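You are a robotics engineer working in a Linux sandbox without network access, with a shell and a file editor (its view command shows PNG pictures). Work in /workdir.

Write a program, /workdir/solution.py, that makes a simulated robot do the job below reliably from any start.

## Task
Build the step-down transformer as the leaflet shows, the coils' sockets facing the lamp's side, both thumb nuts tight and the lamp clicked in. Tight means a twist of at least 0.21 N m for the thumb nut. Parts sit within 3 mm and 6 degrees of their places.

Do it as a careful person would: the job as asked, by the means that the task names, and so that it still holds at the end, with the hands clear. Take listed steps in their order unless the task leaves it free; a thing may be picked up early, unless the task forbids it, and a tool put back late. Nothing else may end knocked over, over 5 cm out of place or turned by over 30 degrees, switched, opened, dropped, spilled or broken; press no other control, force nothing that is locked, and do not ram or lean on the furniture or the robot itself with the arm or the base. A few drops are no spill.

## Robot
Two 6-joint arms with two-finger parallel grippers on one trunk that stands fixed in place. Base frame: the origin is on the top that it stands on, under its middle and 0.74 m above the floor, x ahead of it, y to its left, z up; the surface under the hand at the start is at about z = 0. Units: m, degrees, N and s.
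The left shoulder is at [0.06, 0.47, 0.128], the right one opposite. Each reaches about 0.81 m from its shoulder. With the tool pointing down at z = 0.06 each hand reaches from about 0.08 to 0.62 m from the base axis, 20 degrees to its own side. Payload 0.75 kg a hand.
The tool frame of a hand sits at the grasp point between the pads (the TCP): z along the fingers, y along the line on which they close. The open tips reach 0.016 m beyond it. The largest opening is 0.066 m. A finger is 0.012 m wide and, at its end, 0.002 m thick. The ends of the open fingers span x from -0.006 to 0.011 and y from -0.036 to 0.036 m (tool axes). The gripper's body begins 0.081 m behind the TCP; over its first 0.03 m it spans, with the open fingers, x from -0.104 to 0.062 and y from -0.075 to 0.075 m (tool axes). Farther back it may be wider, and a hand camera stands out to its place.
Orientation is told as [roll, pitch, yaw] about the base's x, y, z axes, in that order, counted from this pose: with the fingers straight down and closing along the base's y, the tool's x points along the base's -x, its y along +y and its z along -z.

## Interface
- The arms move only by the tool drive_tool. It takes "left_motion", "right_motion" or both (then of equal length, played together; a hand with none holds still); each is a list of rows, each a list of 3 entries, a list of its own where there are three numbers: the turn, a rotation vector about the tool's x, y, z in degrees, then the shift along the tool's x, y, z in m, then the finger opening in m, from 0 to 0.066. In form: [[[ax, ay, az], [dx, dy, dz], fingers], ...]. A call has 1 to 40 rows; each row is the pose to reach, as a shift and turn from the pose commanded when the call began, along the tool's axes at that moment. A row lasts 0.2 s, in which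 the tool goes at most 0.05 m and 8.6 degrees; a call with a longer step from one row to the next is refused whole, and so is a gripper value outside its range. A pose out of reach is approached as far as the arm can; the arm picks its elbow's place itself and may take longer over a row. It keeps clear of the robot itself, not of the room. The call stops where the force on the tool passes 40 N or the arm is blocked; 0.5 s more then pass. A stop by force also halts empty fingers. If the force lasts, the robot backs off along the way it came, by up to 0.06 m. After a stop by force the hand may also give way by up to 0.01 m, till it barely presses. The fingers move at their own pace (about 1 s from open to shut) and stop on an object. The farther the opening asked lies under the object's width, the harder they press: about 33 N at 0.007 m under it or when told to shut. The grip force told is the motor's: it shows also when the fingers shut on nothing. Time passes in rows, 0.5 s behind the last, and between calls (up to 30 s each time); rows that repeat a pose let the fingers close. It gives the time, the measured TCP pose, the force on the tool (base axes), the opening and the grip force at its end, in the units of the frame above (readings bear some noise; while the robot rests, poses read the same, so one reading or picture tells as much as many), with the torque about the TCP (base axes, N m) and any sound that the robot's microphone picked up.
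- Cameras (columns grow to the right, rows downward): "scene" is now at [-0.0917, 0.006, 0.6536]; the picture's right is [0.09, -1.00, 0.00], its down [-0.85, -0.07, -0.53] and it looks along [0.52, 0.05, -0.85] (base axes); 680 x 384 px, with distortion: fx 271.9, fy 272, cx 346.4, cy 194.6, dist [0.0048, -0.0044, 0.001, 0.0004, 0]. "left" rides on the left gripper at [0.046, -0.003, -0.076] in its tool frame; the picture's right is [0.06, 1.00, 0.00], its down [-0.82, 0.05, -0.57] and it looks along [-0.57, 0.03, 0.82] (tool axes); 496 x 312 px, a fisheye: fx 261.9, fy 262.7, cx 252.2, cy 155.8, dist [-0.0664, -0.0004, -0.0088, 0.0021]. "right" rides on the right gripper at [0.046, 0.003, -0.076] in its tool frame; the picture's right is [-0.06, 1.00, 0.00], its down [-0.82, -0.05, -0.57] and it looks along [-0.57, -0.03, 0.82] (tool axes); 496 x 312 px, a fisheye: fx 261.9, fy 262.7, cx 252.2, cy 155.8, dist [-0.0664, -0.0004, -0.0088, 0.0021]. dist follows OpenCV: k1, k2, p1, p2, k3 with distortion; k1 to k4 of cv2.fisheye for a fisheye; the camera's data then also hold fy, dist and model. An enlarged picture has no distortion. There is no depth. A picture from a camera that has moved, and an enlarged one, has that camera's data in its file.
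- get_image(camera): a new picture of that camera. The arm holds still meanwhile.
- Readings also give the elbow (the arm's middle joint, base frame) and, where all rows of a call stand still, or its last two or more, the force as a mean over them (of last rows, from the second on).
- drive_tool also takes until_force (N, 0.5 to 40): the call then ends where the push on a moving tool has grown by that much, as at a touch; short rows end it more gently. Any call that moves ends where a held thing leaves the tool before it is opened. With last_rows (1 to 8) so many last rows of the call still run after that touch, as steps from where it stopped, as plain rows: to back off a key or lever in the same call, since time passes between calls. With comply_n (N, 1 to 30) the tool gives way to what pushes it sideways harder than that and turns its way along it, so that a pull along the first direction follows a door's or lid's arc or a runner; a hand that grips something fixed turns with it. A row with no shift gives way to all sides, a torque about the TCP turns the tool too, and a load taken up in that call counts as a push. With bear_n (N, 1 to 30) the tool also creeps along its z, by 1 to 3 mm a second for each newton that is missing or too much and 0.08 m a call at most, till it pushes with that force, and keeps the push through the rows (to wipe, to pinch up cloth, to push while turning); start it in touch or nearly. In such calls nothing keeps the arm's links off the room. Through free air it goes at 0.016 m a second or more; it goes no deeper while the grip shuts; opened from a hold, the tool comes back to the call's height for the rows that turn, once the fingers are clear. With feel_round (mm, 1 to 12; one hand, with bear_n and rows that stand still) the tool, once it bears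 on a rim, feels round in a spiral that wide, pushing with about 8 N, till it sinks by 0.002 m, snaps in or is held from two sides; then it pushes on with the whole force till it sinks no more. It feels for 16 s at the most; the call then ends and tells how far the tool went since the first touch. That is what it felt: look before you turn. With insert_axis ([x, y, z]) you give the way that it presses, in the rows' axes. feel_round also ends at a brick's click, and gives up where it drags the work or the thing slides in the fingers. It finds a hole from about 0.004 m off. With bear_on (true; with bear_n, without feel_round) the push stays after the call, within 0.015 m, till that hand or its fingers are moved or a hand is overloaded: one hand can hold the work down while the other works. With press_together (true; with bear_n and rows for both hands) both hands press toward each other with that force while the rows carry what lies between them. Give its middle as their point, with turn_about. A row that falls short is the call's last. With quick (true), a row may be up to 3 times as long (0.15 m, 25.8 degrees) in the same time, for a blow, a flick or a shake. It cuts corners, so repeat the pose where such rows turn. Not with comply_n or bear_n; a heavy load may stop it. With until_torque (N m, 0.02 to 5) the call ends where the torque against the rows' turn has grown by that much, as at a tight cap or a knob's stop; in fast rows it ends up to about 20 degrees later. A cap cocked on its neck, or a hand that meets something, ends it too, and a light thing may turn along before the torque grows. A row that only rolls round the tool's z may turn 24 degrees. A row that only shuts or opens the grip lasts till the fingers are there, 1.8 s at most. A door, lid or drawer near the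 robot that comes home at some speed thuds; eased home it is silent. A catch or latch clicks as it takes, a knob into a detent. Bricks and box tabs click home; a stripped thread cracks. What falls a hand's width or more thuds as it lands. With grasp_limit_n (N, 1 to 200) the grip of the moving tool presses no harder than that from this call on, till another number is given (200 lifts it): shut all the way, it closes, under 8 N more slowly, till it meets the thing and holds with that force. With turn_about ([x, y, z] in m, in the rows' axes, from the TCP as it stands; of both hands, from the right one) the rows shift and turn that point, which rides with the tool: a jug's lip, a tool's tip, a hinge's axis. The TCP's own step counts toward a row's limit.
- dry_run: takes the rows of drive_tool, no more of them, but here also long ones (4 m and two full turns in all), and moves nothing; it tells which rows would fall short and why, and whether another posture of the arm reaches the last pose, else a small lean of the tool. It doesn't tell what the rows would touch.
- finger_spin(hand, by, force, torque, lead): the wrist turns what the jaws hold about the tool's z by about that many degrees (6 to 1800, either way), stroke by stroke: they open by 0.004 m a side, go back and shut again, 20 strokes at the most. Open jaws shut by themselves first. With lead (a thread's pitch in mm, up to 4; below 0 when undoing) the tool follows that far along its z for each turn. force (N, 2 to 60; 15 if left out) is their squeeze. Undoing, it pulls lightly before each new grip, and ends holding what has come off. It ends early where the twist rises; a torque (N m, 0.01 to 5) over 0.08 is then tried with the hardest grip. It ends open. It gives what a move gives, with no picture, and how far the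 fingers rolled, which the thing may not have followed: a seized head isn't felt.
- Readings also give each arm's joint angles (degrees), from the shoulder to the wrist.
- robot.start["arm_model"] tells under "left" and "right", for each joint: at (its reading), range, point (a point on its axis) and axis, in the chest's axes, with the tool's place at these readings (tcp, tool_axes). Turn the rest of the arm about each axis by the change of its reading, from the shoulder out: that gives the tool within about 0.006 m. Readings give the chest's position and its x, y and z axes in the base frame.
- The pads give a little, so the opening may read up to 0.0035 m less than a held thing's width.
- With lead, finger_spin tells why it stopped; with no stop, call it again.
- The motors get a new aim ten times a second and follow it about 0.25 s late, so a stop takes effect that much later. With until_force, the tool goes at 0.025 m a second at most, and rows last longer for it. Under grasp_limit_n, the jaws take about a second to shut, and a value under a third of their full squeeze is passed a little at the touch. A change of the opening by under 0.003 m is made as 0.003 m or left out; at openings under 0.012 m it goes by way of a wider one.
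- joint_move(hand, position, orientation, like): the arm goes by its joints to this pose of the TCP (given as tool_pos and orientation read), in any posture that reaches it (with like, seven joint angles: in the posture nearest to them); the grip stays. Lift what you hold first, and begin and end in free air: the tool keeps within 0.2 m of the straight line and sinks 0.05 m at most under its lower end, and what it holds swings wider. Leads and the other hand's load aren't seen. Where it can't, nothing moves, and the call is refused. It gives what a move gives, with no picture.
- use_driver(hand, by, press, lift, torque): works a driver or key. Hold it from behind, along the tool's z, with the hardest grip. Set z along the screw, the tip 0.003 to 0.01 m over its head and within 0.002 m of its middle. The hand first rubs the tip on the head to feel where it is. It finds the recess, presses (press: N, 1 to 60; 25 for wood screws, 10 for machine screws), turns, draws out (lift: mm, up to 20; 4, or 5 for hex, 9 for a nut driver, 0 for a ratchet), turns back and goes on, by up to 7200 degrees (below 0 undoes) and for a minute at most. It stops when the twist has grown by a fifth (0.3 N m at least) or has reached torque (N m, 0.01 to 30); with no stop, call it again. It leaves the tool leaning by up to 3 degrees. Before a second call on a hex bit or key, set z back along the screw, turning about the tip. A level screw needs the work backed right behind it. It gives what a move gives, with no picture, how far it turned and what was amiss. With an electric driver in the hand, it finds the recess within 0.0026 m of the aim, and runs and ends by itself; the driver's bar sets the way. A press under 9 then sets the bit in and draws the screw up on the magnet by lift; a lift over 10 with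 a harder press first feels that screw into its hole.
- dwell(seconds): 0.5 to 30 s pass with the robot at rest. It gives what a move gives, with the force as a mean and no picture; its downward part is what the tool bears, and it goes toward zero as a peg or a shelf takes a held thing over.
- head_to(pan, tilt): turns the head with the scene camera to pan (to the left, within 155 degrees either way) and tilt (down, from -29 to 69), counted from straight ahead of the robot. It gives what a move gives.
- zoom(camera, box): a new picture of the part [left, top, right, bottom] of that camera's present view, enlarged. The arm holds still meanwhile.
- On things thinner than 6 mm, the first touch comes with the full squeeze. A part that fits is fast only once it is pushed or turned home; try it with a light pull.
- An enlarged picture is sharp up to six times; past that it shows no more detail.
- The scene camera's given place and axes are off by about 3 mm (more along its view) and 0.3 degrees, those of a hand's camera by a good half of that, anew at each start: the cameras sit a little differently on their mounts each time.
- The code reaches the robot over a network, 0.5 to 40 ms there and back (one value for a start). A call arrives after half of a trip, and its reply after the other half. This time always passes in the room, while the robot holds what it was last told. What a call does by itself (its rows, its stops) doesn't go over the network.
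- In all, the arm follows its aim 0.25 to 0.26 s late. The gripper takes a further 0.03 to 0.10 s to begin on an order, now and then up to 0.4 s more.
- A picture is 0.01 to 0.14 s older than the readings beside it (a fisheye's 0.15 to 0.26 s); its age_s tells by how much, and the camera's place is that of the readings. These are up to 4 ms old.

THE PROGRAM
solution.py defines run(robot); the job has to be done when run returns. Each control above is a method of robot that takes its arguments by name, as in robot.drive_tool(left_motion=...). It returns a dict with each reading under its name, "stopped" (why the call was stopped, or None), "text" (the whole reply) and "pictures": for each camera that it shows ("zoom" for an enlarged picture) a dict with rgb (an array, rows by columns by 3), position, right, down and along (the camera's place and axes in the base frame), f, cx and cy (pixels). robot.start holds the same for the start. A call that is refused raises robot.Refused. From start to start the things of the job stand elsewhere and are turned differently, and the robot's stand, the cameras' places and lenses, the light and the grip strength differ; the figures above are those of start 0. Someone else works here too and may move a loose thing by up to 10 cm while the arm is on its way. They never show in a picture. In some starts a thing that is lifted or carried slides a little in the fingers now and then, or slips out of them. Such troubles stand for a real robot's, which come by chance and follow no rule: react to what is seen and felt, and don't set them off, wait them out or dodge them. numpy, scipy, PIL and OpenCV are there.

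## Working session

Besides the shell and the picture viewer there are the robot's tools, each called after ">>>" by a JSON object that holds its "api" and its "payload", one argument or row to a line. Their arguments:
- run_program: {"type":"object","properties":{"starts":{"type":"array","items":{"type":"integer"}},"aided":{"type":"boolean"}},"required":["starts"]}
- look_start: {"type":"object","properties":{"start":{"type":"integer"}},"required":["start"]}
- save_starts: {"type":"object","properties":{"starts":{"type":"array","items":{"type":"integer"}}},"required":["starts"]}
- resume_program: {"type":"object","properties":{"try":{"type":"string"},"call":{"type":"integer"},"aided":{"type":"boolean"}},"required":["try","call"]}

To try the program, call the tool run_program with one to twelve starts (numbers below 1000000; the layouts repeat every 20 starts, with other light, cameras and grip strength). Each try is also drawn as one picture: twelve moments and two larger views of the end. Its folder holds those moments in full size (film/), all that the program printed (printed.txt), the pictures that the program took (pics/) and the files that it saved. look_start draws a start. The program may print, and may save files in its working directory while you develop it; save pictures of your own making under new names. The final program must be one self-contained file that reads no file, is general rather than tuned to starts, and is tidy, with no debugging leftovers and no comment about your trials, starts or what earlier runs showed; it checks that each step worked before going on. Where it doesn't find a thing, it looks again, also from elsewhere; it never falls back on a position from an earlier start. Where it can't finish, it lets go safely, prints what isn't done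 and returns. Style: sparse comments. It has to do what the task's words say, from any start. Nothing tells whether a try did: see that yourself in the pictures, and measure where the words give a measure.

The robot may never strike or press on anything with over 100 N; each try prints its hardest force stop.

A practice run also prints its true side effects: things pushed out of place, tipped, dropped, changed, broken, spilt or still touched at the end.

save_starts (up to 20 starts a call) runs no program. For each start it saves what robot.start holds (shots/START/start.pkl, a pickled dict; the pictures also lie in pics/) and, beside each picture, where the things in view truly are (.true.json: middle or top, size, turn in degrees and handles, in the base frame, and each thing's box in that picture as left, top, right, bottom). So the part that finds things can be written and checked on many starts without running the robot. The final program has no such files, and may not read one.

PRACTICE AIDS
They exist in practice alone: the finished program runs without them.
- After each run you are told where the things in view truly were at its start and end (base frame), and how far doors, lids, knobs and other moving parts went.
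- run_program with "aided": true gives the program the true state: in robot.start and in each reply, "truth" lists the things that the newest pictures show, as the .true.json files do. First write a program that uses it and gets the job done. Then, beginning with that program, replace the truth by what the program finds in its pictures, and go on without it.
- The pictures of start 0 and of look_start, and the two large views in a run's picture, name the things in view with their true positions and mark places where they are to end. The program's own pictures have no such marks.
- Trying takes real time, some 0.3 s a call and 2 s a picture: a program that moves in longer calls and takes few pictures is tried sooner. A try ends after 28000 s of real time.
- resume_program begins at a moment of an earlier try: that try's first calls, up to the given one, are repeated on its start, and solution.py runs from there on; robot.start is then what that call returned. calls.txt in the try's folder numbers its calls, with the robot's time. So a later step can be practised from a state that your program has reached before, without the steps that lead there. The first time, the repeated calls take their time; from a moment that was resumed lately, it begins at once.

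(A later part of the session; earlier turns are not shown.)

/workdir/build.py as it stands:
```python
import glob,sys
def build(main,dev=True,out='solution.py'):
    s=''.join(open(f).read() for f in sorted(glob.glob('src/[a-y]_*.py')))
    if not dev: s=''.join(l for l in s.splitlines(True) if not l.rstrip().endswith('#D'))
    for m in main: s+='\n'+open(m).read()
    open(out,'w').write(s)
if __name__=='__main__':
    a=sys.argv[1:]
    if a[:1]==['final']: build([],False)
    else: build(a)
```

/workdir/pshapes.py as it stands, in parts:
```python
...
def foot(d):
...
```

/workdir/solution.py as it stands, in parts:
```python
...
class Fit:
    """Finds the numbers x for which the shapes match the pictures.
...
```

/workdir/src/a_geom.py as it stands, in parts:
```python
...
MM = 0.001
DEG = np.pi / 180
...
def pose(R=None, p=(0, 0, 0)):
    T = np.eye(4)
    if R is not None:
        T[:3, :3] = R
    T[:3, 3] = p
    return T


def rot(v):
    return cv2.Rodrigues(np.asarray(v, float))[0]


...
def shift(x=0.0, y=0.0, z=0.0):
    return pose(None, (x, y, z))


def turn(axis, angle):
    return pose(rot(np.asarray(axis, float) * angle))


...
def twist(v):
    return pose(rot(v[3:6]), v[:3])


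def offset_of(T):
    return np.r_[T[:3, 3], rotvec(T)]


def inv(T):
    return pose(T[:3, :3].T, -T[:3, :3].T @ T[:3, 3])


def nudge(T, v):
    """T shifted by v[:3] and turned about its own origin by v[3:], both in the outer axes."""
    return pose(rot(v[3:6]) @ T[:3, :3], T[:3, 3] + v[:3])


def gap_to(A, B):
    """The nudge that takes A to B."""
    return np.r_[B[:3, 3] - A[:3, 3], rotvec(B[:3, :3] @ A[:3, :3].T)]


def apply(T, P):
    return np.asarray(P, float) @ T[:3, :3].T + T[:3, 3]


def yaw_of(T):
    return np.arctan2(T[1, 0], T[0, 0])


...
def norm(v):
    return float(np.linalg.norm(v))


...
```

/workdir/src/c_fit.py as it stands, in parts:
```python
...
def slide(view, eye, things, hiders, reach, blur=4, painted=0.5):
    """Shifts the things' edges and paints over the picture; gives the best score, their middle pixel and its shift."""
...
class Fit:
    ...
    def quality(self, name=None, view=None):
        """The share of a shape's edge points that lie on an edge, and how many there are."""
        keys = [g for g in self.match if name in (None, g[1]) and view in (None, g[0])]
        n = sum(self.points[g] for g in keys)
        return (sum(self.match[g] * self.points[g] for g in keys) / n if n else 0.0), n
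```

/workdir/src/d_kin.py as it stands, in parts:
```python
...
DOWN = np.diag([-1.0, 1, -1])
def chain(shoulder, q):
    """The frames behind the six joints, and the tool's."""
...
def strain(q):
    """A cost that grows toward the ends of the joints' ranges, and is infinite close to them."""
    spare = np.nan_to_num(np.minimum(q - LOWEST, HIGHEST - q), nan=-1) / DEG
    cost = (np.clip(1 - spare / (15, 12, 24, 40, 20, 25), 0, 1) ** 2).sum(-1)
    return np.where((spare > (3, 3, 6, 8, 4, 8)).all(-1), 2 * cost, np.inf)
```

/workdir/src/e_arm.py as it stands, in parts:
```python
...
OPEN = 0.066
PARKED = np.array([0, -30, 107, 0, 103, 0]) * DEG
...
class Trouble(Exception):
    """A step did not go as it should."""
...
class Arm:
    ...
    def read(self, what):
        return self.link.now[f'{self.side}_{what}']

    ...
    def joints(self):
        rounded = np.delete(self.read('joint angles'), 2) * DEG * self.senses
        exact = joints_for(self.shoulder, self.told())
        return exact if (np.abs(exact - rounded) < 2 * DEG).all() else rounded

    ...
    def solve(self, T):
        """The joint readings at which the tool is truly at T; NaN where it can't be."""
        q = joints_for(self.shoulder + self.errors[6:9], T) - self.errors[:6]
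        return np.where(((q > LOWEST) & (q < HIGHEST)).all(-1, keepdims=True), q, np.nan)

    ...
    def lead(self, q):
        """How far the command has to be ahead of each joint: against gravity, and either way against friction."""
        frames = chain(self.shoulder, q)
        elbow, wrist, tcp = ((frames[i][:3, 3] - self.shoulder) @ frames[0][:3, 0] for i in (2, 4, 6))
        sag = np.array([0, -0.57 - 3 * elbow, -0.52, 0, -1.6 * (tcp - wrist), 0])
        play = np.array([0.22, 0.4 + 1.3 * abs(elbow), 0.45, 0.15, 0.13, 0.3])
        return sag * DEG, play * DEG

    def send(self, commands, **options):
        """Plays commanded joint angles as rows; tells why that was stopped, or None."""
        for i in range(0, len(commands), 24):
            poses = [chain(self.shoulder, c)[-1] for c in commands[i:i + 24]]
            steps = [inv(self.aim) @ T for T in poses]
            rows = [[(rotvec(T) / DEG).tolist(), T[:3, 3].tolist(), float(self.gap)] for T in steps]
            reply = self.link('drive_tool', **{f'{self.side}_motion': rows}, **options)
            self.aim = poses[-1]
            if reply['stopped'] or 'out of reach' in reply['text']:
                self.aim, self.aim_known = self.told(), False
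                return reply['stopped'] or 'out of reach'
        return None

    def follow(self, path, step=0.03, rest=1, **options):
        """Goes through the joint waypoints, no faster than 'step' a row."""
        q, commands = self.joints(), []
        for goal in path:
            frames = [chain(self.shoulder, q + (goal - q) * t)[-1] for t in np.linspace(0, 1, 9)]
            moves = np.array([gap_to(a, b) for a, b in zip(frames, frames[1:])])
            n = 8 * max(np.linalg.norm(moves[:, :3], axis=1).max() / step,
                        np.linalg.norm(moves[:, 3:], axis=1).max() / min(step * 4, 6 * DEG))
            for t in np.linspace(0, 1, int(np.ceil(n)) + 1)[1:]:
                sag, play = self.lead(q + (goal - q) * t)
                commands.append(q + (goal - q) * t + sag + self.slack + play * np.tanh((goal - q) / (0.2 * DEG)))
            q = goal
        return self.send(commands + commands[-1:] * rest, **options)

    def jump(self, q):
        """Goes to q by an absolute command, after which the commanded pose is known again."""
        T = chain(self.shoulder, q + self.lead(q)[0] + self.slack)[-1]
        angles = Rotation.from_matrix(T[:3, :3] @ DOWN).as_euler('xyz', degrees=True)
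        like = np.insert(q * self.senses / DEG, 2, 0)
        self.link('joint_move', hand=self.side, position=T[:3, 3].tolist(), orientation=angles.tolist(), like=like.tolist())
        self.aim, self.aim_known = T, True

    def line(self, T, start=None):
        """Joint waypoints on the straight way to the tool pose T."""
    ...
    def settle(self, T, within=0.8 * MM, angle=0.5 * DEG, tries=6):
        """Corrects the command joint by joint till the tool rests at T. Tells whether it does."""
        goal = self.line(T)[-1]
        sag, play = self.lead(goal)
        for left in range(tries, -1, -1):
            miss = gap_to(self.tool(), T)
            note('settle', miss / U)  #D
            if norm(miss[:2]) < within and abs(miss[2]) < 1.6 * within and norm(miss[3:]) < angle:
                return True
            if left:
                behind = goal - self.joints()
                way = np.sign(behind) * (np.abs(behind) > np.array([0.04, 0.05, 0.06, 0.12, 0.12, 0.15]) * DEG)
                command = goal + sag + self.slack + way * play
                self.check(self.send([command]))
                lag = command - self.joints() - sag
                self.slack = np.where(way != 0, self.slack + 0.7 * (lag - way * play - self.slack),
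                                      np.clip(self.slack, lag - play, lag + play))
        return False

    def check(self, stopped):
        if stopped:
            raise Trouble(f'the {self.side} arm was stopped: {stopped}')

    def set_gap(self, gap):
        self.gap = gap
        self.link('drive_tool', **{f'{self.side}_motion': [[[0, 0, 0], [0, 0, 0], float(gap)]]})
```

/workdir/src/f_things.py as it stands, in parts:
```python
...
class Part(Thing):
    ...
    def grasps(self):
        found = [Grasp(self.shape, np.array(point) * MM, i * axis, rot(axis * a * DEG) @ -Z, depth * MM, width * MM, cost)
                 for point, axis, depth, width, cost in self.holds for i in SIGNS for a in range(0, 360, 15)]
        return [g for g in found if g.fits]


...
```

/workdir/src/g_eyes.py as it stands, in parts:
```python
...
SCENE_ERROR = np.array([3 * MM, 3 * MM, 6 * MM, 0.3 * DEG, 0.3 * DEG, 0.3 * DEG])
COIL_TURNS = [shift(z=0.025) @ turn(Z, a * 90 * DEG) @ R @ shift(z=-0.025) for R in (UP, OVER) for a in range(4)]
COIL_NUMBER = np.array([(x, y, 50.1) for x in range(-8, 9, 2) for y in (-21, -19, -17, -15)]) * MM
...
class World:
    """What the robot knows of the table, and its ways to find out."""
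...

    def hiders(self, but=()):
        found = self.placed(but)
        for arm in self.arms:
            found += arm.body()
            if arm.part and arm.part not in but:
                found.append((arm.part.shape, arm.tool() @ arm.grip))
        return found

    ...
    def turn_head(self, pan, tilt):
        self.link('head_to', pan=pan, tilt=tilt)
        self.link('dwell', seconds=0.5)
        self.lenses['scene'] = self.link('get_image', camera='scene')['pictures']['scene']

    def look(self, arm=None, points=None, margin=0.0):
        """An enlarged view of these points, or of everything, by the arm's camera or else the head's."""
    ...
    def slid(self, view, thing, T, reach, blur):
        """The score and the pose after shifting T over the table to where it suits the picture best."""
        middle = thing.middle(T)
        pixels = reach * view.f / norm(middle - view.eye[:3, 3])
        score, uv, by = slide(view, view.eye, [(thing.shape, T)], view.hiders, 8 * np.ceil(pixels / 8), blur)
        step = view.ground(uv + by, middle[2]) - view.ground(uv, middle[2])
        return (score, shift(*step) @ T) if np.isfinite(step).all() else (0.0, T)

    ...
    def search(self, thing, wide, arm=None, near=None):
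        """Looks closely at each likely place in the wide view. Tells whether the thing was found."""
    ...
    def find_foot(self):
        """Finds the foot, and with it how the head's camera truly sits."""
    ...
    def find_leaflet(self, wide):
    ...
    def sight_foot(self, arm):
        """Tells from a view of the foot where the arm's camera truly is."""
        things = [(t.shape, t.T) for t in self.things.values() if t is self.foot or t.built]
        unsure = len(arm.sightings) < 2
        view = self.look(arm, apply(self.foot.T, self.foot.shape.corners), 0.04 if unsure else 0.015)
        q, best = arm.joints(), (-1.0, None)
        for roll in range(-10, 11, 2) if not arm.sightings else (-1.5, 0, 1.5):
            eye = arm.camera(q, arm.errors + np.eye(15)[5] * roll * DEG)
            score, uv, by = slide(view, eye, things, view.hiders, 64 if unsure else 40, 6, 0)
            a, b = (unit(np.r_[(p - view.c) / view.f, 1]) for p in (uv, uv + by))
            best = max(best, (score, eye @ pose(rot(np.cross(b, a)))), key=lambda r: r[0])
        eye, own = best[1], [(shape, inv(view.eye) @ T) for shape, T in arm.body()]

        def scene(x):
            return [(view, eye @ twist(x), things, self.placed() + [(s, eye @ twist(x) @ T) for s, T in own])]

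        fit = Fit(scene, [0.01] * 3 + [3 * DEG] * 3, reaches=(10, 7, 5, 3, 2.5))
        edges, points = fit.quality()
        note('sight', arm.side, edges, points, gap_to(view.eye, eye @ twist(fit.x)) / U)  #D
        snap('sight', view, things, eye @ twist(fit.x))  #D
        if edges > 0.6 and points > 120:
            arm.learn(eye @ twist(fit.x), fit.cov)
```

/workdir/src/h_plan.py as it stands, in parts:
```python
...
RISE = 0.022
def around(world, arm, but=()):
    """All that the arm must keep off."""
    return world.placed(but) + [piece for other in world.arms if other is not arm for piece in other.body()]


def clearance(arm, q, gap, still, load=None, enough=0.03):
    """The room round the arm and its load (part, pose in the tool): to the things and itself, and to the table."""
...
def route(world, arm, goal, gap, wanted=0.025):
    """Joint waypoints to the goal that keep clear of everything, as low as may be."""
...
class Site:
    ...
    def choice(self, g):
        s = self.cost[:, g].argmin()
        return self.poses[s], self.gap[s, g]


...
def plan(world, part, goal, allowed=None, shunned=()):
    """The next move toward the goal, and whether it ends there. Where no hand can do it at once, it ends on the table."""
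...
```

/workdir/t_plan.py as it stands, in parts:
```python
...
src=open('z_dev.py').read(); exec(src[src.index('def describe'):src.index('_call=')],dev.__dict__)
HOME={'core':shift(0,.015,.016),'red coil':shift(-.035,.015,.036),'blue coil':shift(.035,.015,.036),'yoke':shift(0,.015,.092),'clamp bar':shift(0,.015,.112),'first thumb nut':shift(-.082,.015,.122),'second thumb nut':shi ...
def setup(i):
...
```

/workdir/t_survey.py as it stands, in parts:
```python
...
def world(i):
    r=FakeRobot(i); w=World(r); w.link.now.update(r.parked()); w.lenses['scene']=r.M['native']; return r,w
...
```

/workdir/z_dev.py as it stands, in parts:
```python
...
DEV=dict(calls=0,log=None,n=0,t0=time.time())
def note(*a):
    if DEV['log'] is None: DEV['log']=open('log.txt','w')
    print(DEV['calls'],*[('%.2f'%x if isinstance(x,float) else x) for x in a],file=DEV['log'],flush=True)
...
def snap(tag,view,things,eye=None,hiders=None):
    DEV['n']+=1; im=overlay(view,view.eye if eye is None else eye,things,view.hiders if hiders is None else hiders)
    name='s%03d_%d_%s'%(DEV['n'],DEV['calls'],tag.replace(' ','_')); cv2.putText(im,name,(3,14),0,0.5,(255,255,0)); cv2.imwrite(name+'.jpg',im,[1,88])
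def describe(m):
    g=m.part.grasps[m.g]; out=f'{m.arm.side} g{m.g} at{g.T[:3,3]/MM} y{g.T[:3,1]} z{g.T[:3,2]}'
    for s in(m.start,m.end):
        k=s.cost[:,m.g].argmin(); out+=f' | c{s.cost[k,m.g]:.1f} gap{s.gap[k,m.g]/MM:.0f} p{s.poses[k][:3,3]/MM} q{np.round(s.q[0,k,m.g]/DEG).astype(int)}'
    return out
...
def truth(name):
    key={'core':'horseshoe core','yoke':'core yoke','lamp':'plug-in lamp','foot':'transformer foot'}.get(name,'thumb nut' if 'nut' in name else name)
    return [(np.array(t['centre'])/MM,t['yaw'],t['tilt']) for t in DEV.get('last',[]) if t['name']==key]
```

```bash
cd /workdir
python3 - <<'E'
s=open('src/e_arm.py').read()
a=s.index("    def follow("); b=s.index("    def jump(")
s=s[:a]+'''    def follow(self, path, step=0.03, rest=1, free=True, **options):
        """Goes through the joint waypoints, no faster than 'step' a row. In free air it learns how the arm trails."""
        path = [self.joints()] + list(path)
        Q = np.vstack([np.linspace(a, b, int(np.abs(b - a).max() / DEG) + 1, endpoint=False) for a, b in zip(path, path[1:])] + path[-1:])
        tools = [chain(self.shoulder, q)[-1] for q in Q]
        moves = np.array([gap_to(a, b) for a, b in zip(tools, tools[1:])])
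        rows = np.maximum(np.linalg.norm(moves[:, :3], axis=1) / step, np.linalg.norm(moves[:, 3:], axis=1) / min(step * 5, 6 * DEG))
        rows = np.r_[0, np.cumsum(rows + 1e-6)]
        Q = np.column_stack([np.interp(np.linspace(0, rows[-1], int(rows[-1]) + 2), rows, joint) for joint in Q.T])
        commands, way, reached = [], np.zeros(6), Q[0]
        for q in Q[1:]:
            moving = np.abs(q - reached) > 0.1 * DEG
            way, reached = np.where(moving, np.sign(q - reached), way), np.where(moving, q, reached)
            sag, play = self.lead(q)
            commands.append(q + sag + self.slack + way * play)
        self.send(commands + commands[-1:] * rest, **options)
        if free:
            self.trail(commands[-1], way, 0.5)

    def trail(self, command, way, gain):
        sag, play = self.lead(self.joints())
        lag = command - self.joints() - sag
        self.slack = np.where(way != 0, self.slack + gain * (lag - way * play - self.slack),
                              np.clip(self.slack, lag - play, lag + play))

'''+s[b:]
s=s.replace('''                self.check(self.send([command]))
                lag = command - self.joints() - sag
                self.slack = np.where(way != 0, self.slack + 0.7 * (lag - way * play - self.slack),
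                                      np.clip(self.slack, lag - play, lag + play))
''','''                self.send([command])
                self.trail(command, way, 0.7)
''')
s=s.replace('''    def check(self, stopped):
        if stopped:
            raise Trouble(f'the {self.side} arm was stopped: {stopped}')

''','')
s=s.replace('"""Plays commanded joint angles as rows; tells why that was stopped, or None."""','"""Plays commanded joint angles as rows."""')
s=s.replace('''                return reply['stopped'] or 'out of reach'
        return None
''','''                raise Trouble(f"the {self.side} arm was stopped: {reply['stopped'] or 'out of reach'}")
''')
open('src/e_arm.py','w').write(s)

s=open('src/g_eyes.py').read()
s=s.replace("        things = [(t.shape, t.T) for t in self.things.values() if t is self.foot or t.built]\n        unsure","        things = self.assembly()\n        unsure")
s=s.replace('''    def hiders(self''','''    def assembly(self):
        return [(t.shape, t.T) for t in self.things.values() if t is self.foot or t.built]

    def hiders(self''')
s=s.replace("COIL_TURNS =","""ARM_DOUBT = np.array([1.5 * MM] * 3 + [0.3 * DEG] * 3)
NEAR_TABLE = np.array([8 * MM, 8 * MM, 2 * MM, 0.7 * DEG, 0.7 * DEG, 8 * DEG])
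IN_GRIP = np.array([3 * MM, 1.2 * MM, 3 * MM, 1.5 * DEG, 5 * DEG, 1.5 * DEG])
COIL_TURNS =""")
s+='''
    def sight_part(self, arm, part):
        """How well the part shows to the hand's camera near where it was, and its pose there."""
        view = self.look(arm, apply(part.T, part.shape.corners), 0.015)
        middle = part.middle()
        turned = [shift(*middle) @ turn(Z, a * DEG) @ shift(*-middle) @ part.T for a in (-4, -2, 0, 2, 4)]
        T = max((self.slid(view, part, S, 0.01, 4) for S in turned), key=lambda r: r[0])[1]
        score, T = self.fitted([view], part, T, NEAR_TABLE)
        note('part', part.name, score, gap_to(part.T, T) / U, truth(part.name))  #D
        snap(part.name, view, [(part.shape, T)])  #D
        return score, T

    def sight_held(self, arm, at_foot):
        """Measures how the part sits in the fingers; at the foot, against the assembly and by both cameras."""
        part, tool = arm.part, arm.tool()
        corners = apply(tool @ arm.grip, part.shape.corners)
        marks = self.assembly() if at_foot else []
        views = [self.look(arm, corners, 0.035 if at_foot else 0.015)]
        if at_foot:
            views.append(self.look(None, corners, 0.04))
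        body = arm.body()
        others = [h for h in self.hiders([part]) if not any(np.array_equal(h[1], T) for _, T in body)]

        def fitted(grip):
            def scene(x):
                off = nudge(tool, x[6:12]) @ inv(tool)
                things = [(part.shape, off @ tool @ twist(x[:6]) @ grip)] + marks
                hiders = others + [(shape, off @ T) for shape, T in body]
                eyes = [off @ views[0].eye] + [v.eye @ twist(x[12:]) for v in views[1:]]
                return [(v, eye, things, hiders) for v, eye in zip(views, eyes)]

            fit = Fit(scene, np.r_[IN_GRIP, ARM_DOUBT, SCENE_ERROR / 15], reaches=(7, 5, 3, 2.5))
            for view, eye, things, hiders in scene(fit.x):  #D
                snap('held ' + part.name, view, things, eye, hiders)  #D
            note('held', part.name, np.array([fit.quality(n, v) for v in (0, 1) for n in (part.name, 'foot')]).ravel() * ([100, 1] * 4), 'grip', fit.x[:6] / U, 'arm', fit.x[6:12] / U, truth(part.name))  #D
            return fit.quality(part.name)[0], inv(tool) @ scene(fit.x)[0][2][0][1]

        def slipped(pitch, out):
            T = tool @ shift(z=out) @ turn(Y, pitch * DEG) @ arm.grip
            view = views[0]
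            score, _, by = slide(view, view.eye, [(part.shape, T)], view.hiders, 40, 4)
            distance = apply(inv(view.eye), part.middle(T))[2]
            return score, inv(tool) @ shift(*view.eye[:3, :2] @ by * distance / view.f) @ T

        score, grip = fitted(slipped(0, 0)[1])
        if score < 0.62:
            guesses = [slipped(pitch, out * MM) for pitch in range(-30, 31, 3) for out in (-4, 0, 4, 8)]
            score, grip = max((score, grip), fitted(max(guesses, key=lambda g: g[0])[1]), key=lambda r: r[0])
        if score > 0.45:
            arm.grip = grip
        return score > 0.45
'''
open('src/g_eyes.py','w').write(s)
E
cat > src/i_work.py <<'E'


# ---------------------------------------------------------------- handling

HOVER = 0.004


def travel(world, arm, q, wanted=0.025):
    if np.isnan(q).any():
        raise Trouble(f'the {arm.side} arm does not reach that far')
    gap = arm.read('finger_gap') if arm.part else max(arm.gap, arm.read('finger_gap'))
    arm.follow(route(world, arm, q, gap, wanted), rest=2)


def park(world, arm):
    if np.abs(arm.joints() - PARKED).max() > 5 * DEG:
        travel(world, arm, PARKED)
    if not arm.aim_known:
        arm.jump(PARKED)


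def lookouts(world, arm, target, distances):
    """Joint poses with ample room from which the hand's camera faces the target."""
    still, found = around(world, arm), []
    for yaw, a, b, distance in itertools.product(range(0, 360, 20), (-20, 0, 20), (-20, 0, 20), distances):
        T = pose(rot(Z * yaw * DEG) @ rot((a * DEG, b * DEG, 0)) @ DOWN)
        eye = T @ arm.mount
        T = shift(*(target - distance * eye[:3, 2] - eye[:3, 3])) @ T
        q = arm.solve(T)
        if strain(q) < 0.3 and T[2, 3] > 0.12 and min(clearance(arm, q, OPEN, still, None, 0.045)) > 0.04:
            found.append(q)
    return found


def calibrate(world, arm):
    """Looks at the foot from postures as unlike as can be, to learn how the arm's readings are off."""
    options = np.array(lookouts(world, arm, world.foot.middle() - 0.025 * Z, (0.24, 0.29)))
    weights = np.array([2, 1, 1, 1.5, 1.5, 0.6])
    chosen = [options[np.linalg.norm((options - options.mean(0)) * weights, axis=1).argmin()]]
    while len(chosen) < 10:
        chosen.append(options[np.min([np.linalg.norm((options - q) * weights, axis=1) for q in chosen], axis=0).argmax()])
    for q in chosen[:1] + sorted(chosen[1:6], key=lambda q: q[5]) + chosen[6:]:
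        if len(arm.sightings) < 6:
            travel(world, arm, q, 0.025 if arm.sightings else 0.04)
            world.sight_foot(arm)
    note('errors', arm.side, arm.errors[:6] / DEG, arm.errors[6:12] / MM, arm.errors[12:] / DEG)  #D
    if len(arm.sightings) < 4:
        raise Trouble(f'the {arm.side} hand\'s camera does not make out the foot')


def pick(world, move):
    arm, part, grasp = move.arm, move.part, move.part.grasps[move.g]
    part.T, arm.gap = move.start.choice(move.g)
    travel(world, arm, arm.solve(part.T @ grasp.T @ shift(z=-grasp.back)))
    score, T = world.sight_part(arm, part)
    if score < 0.45:
        raise Trouble(f'the {part.name} is not where it was')
    arm.follow(arm.line(T @ grasp.T @ shift(z=-0.005)), 0.012)
    arm.settle(T @ grasp.T, 1.2 * MM, 1.0 * DEG, 3)
    arm.set_gap(0.0)
    width = arm.read('finger_gap')
    note('closed', width / MM, arm.read('finger_force'), gap_to(T @ grasp.T, arm.tool()) / U)  #D
    if not -0.005 < width - grasp.width < 0.003:
        raise Trouble(f'the fingers did not get the {part.name}')
    held = inv(T) @ arm.tool()
    along = offset_of(inv(grasp.T) @ held) * (1, 0, 1, 0, 1, 0)
    arm.part, arm.grip = part, inv(grasp.T @ twist(along))
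    arm.follow(arm.line(shift(z=RISE) @ arm.tool()), 0.008, rest=2)
    note('lifted', arm.slack / DEG, arm.read('wrist_force'))  #D
    world.sight_held(arm, False)


def let_go(world, arm, grasp, gap):
    part = arm.part
    part.T = arm.tool() @ arm.grip
    arm.set_gap(gap)
    arm.part, arm.slack = None, np.zeros(6)
    arm.follow(arm.line(arm.tool() @ shift(z=-grasp.back)), 0.01, rest=2)


def put_down(world, move):
    arm, (goal, gap) = move.arm, move.end.choice(move.g)
    travel(world, arm, arm.solve(shift(z=RISE) @ goal @ inv(arm.grip)))
    world.sight_held(arm, False)
    arm.follow(arm.line(shift(z=HOVER) @ goal @ inv(arm.grip)), 0.008)
    arm.settle(shift(z=HOVER) @ goal @ inv(arm.grip), 2 * MM, 1.0 * DEG, 2)
    arm.follow(arm.line(shift(z=-0.002) @ goal @ inv(arm.grip)), 0.004, free=False)
    let_go(world, arm, move.part.grasps[move.g], gap)
    move.part.T = goal


def insert(world, move):
    arm, part, (goal, gap) = move.arm, move.part, move.end.choice(move.g)

    def tool_at(height):
        return shift(z=height) @ goal @ inv(arm.grip)

    def miss():
        return gap_to(goal, arm.tool() @ arm.grip)

    travel(world, arm, arm.solve(tool_at(part.depth + RISE)))
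    world.sight_held(arm, True)
    for attempt in range(4):
        arm.follow(arm.line(tool_at(part.depth + HOVER + 0.003)), 0.008)
        arm.settle(tool_at(part.depth + HOVER), 1.2 * MM, 0.7 * DEG, 3)
        world.sight_held(arm, True)
        arm.settle(tool_at(part.depth + HOVER), 0.6 * MM, 0.4 * DEG)
        arm.follow(arm.line(tool_at(max(part.depth - 0.008, -0.003))), 0.003, free=False)
        note('entered', miss() / U, arm.read('wrist_force'))  #D
        if miss()[2] < part.depth - 0.003 or miss()[2] < 0.0015:
            break
    arm.follow(arm.line(tool_at(-0.004)), 0.005, free=False)
    note('seated', miss() / U, arm.read('wrist_force'))  #D
E
cat > e7.py <<'E'
HOME={'core':shift(0,.015,.016),'red coil':shift(-.035,.015,.036),'blue coil':shift(.035,.015,.036),'yoke':shift(0,.015,.092),'clamp bar':shift(0,.015,.112),'first thumb nut':shift(-.082,.015,.122),'second thumb nut':shift(.082,.015,.122),'lamp':shift(.06,-.037,.0164)}
def run(robot):
    w=World(robot)
    for a in w.arms:
        q0=a.joints(); a.follow([np.r_[q0[0]*0.7,PARKED[1:5],q0[5]*0.7],PARKED],free=False); a.jump(PARKED)
    w.turn_head(0,62); w.find_foot(); wide=w.look(); w.find_leaflet(wide)
    for th in list(w.things.values())[2:]:
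        wide.hiders=w.hiders(); w.search(th,wide)
    note('foot',w.foot.T[:3,3]/MM,yaw_of(w.foot.T)/DEG,truth('foot'))
    for a in w.arms: calibrate(w,a); park(w,a)
    try:
      for n,H in list(HOME.items())[:5]:
        p=w.things[n]
        for k in range(3):
            m,final,c=plan(w,p,w.foot.T@H); note('PLAN',n,final,c,describe(m),time.time()-DEV['t0'])
            for a in w.arms:
                if a is not m.arm: park(w,a)
            pick(w,m)
            if not final: put_down(w,m); continue
            insert(w,m); let_go(w,m.arm,p.grasps[m.g],m.end.choice(m.g)[1])
            sc,T=w.sight_part(m.arm,p); note('RESULT',n,gap_to(m.end.choice(m.g)[0],T)/U); p.T=m.end.choice(m.g)[0]; p.built=True
            break
      for a in w.arms: park(w,a)
    except Exception: note(traceback.format_exc())
    w.look(None,apply(w.foot.T,w.foot.shape.corners),0.02); note('END',time.time()-DEV['t0'])
    pickle.dump(dict(T={n:(t.T,t.built) for n,t in w.things.items()},arms=[(a.errors,a.sightings,a.aim,a.mount) for a in w.arms],se=w.scene_error,tables=w.tables,lenses=w.lenses),open('state.pkl','wb'))
E
python3 build.py z_dev.py e7.py
```

```text
(no output)
```

>>> {"api": "run_program", "payload": {
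  "starts": [5],
  "aided": true
}}

```text
start 5: the program crashed; ended at 74 s after 47 calls; force stops 0; side effects: none; picture: runs/011_start5/film.png
truly, at the start (base frame, m): horseshoe core middle [0.333, 0.218, 0.038], turned 27.0 degrees; red coil middle [0.422, -0.038, 0.025], turned -49.0 degrees; blue coil middle [0.116, -0.211, 0.025], turned -48.0 degrees; core yoke middle [0.334, -0.277, 0.01], turned 165.0 degrees; clamp bar middle [0.025, 0.181, 0.005], turned 35.0 degrees; thumb nut middle [0.438, -0.201, 0.009], turned -112.0 degrees; thumb nut middle [0.315, -0.2, 0.009], turned 138.0 degrees; plug-in lamp middle [0.184, -0.037, 0.014], turned -136.0 degrees; transformer foot middle [0.295, 0.0, 0.066], turned -90.0 degrees; green coil middle [0.37, 0.3, 0.025], turned -82.0 degrees; leaflet middle [0.579, 0.013, 0.133], turned -90.0 degrees
truly, at the end (base frame, m): horseshoe core middle [0.333, 0.218, 0.038], turned 27.0 degrees; red coil middle [0.422, -0.038, 0.025], turned -49.0 degrees; blue coil middle [0.116, -0.211, 0.025], turned -48.0 degrees; core yoke middle [0.334, -0.277, 0.01], turned 165.0 degrees; clamp bar middle [0.025, 0.181, 0.005], turned 35.0 degrees; thumb nut middle [0.438, -0.201, 0.009], turned -112.0 degrees; thumb nut middle [0.315, -0.2, 0.009], turned 138.0 degrees; plug-in lamp middle [0.184, -0.037, 0.014], turned -136.0 degrees; transformer foot middle [0.295, 0.0, 0.066], turned -90.0 degrees; leaflet middle [0.579, 0.013, 0.133], turned -90.0 degrees; green coil middle [0.37, 0.3, 0.025], turned -82.0 degrees
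Traceback (most recent call last):
  File "solution.py", line 1560, in run
    for a in w.arms: calibrate(w,a); park(w,a)
                     ~~~~~~~~~^^^^^
  File "solution.py", line 1446, in calibrate
    raise Trouble(f'the {arm.side} hand\'s camera does not make out the foot')
<run_path>.Trouble: the left hand's camera does not make out the foot
```

```bash
cd /workdir && ls runs/011_start5 | head -50 && cat runs/011_start5/log.txt | head -60
```

```text
calls.txt
film
film.png
log.txt
pics
printed.txt
s001_26_sight.jpg
s002_28_sight.jpg
s003_30_sight.jpg
s004_32_sight.jpg
s005_34_sight.jpg
s006_36_sight.jpg
s007_39_sight.jpg
s008_41_sight.jpg
s009_44_sight.jpg
s010_47_sight.jpg
solution.py
7 TEXT get_image taken
10 foot 0.88 (np.float64(0.8509697165836738), np.float64(1225.9657036041494)) [ 0.2 -0.  -0.9  0.1 -0.2  0.1  1.   1.9 -0.  -0.   0.  -0.1]
12 leaflet 0.76
13 seed green coil [385.9 305.9  25. ] 0.86
14 seed red coil [433.6 -42.3  25. ] 0.86
15 seed blue coil [ 122.4 -221.8   25. ] 0.86
16 seed lamp [175.1 -47.7  13.5] 0.79
17 seed clamp bar [ 19.9 175.2   5. ] 0.66
18 seed core [ -43. -624.   30.] 0.11
19 seed core [ 323.3 -626.9   30. ] 0.11
20 seed core [ 319.1 -274.1   30. ] 0.25
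21 seed core [317.6 206.9  30. ] 0.68
22 seed yoke [ 332.5 -282.9   10. ] 0.72
23 seed first thumb nut [ 436.1 -205.9    9. ] 0.62
24 seed second thumb nut [ 312.7 -204.8    9. ] 0.72
24 foot [295.6  -2.4  -0. ] -90.20 []
24 route 0 0.00 40.00 40.00
26 sight left 0.00 0 [-4.1 -6.9 -0.  -3.1  4.3  6.3]
26 route 0 0.00 40.00 40.00
28 sight left 0.00 0 [ 5.3 -5.2  3.1 -5.3 -2.2  6.8]
28 route 0 0.00 40.00 40.00
30 sight left 0.00 0 [ 0.7 -7.4  3.1 -6.1  2.9  5.6]
30 route 0 0.00 40.00 40.00
32 sight left 0.00 0 [-7.7 -0.3 -2.2 -1.2  8.2  3. ]
32 route 4 0.00 40.00 40.00
34 sight left 0.00 0 [-1.2  7.9 -0.4  2.2  0.   8.3]
34 route 0 0.02 40.00 40.00
36 sight left 0.00 0 [-4.2  6.5 -2.2  5.2  5.7  3.9]
36 route 1 0.04 40.00 40.00
39 sight left 0.00 0 [ 3.9 -7.  -0.4  0.3  0.5  8.9]
39 route 1 0.00 40.00 40.00
41 sight left 0.00 0 [-7.1 -2.6  2.7  1.5  5.6  6. ]
41 route 3 0.00 40.00 40.00
44 sight left 0.00 0 [ 1.8  7.2 -3.1  2.7  2.5  7.5]
44 route 2 0.00 40.00 40.00
47 sight left 0.00 0 [ 7.4 -2.3  2.2 -7.2 -1.3  6. ]
47 errors left [0. 0. 0. 0. 0. 0.] [0. 0. 0. 0. 0. 0.] [0. 0. 0.]
```

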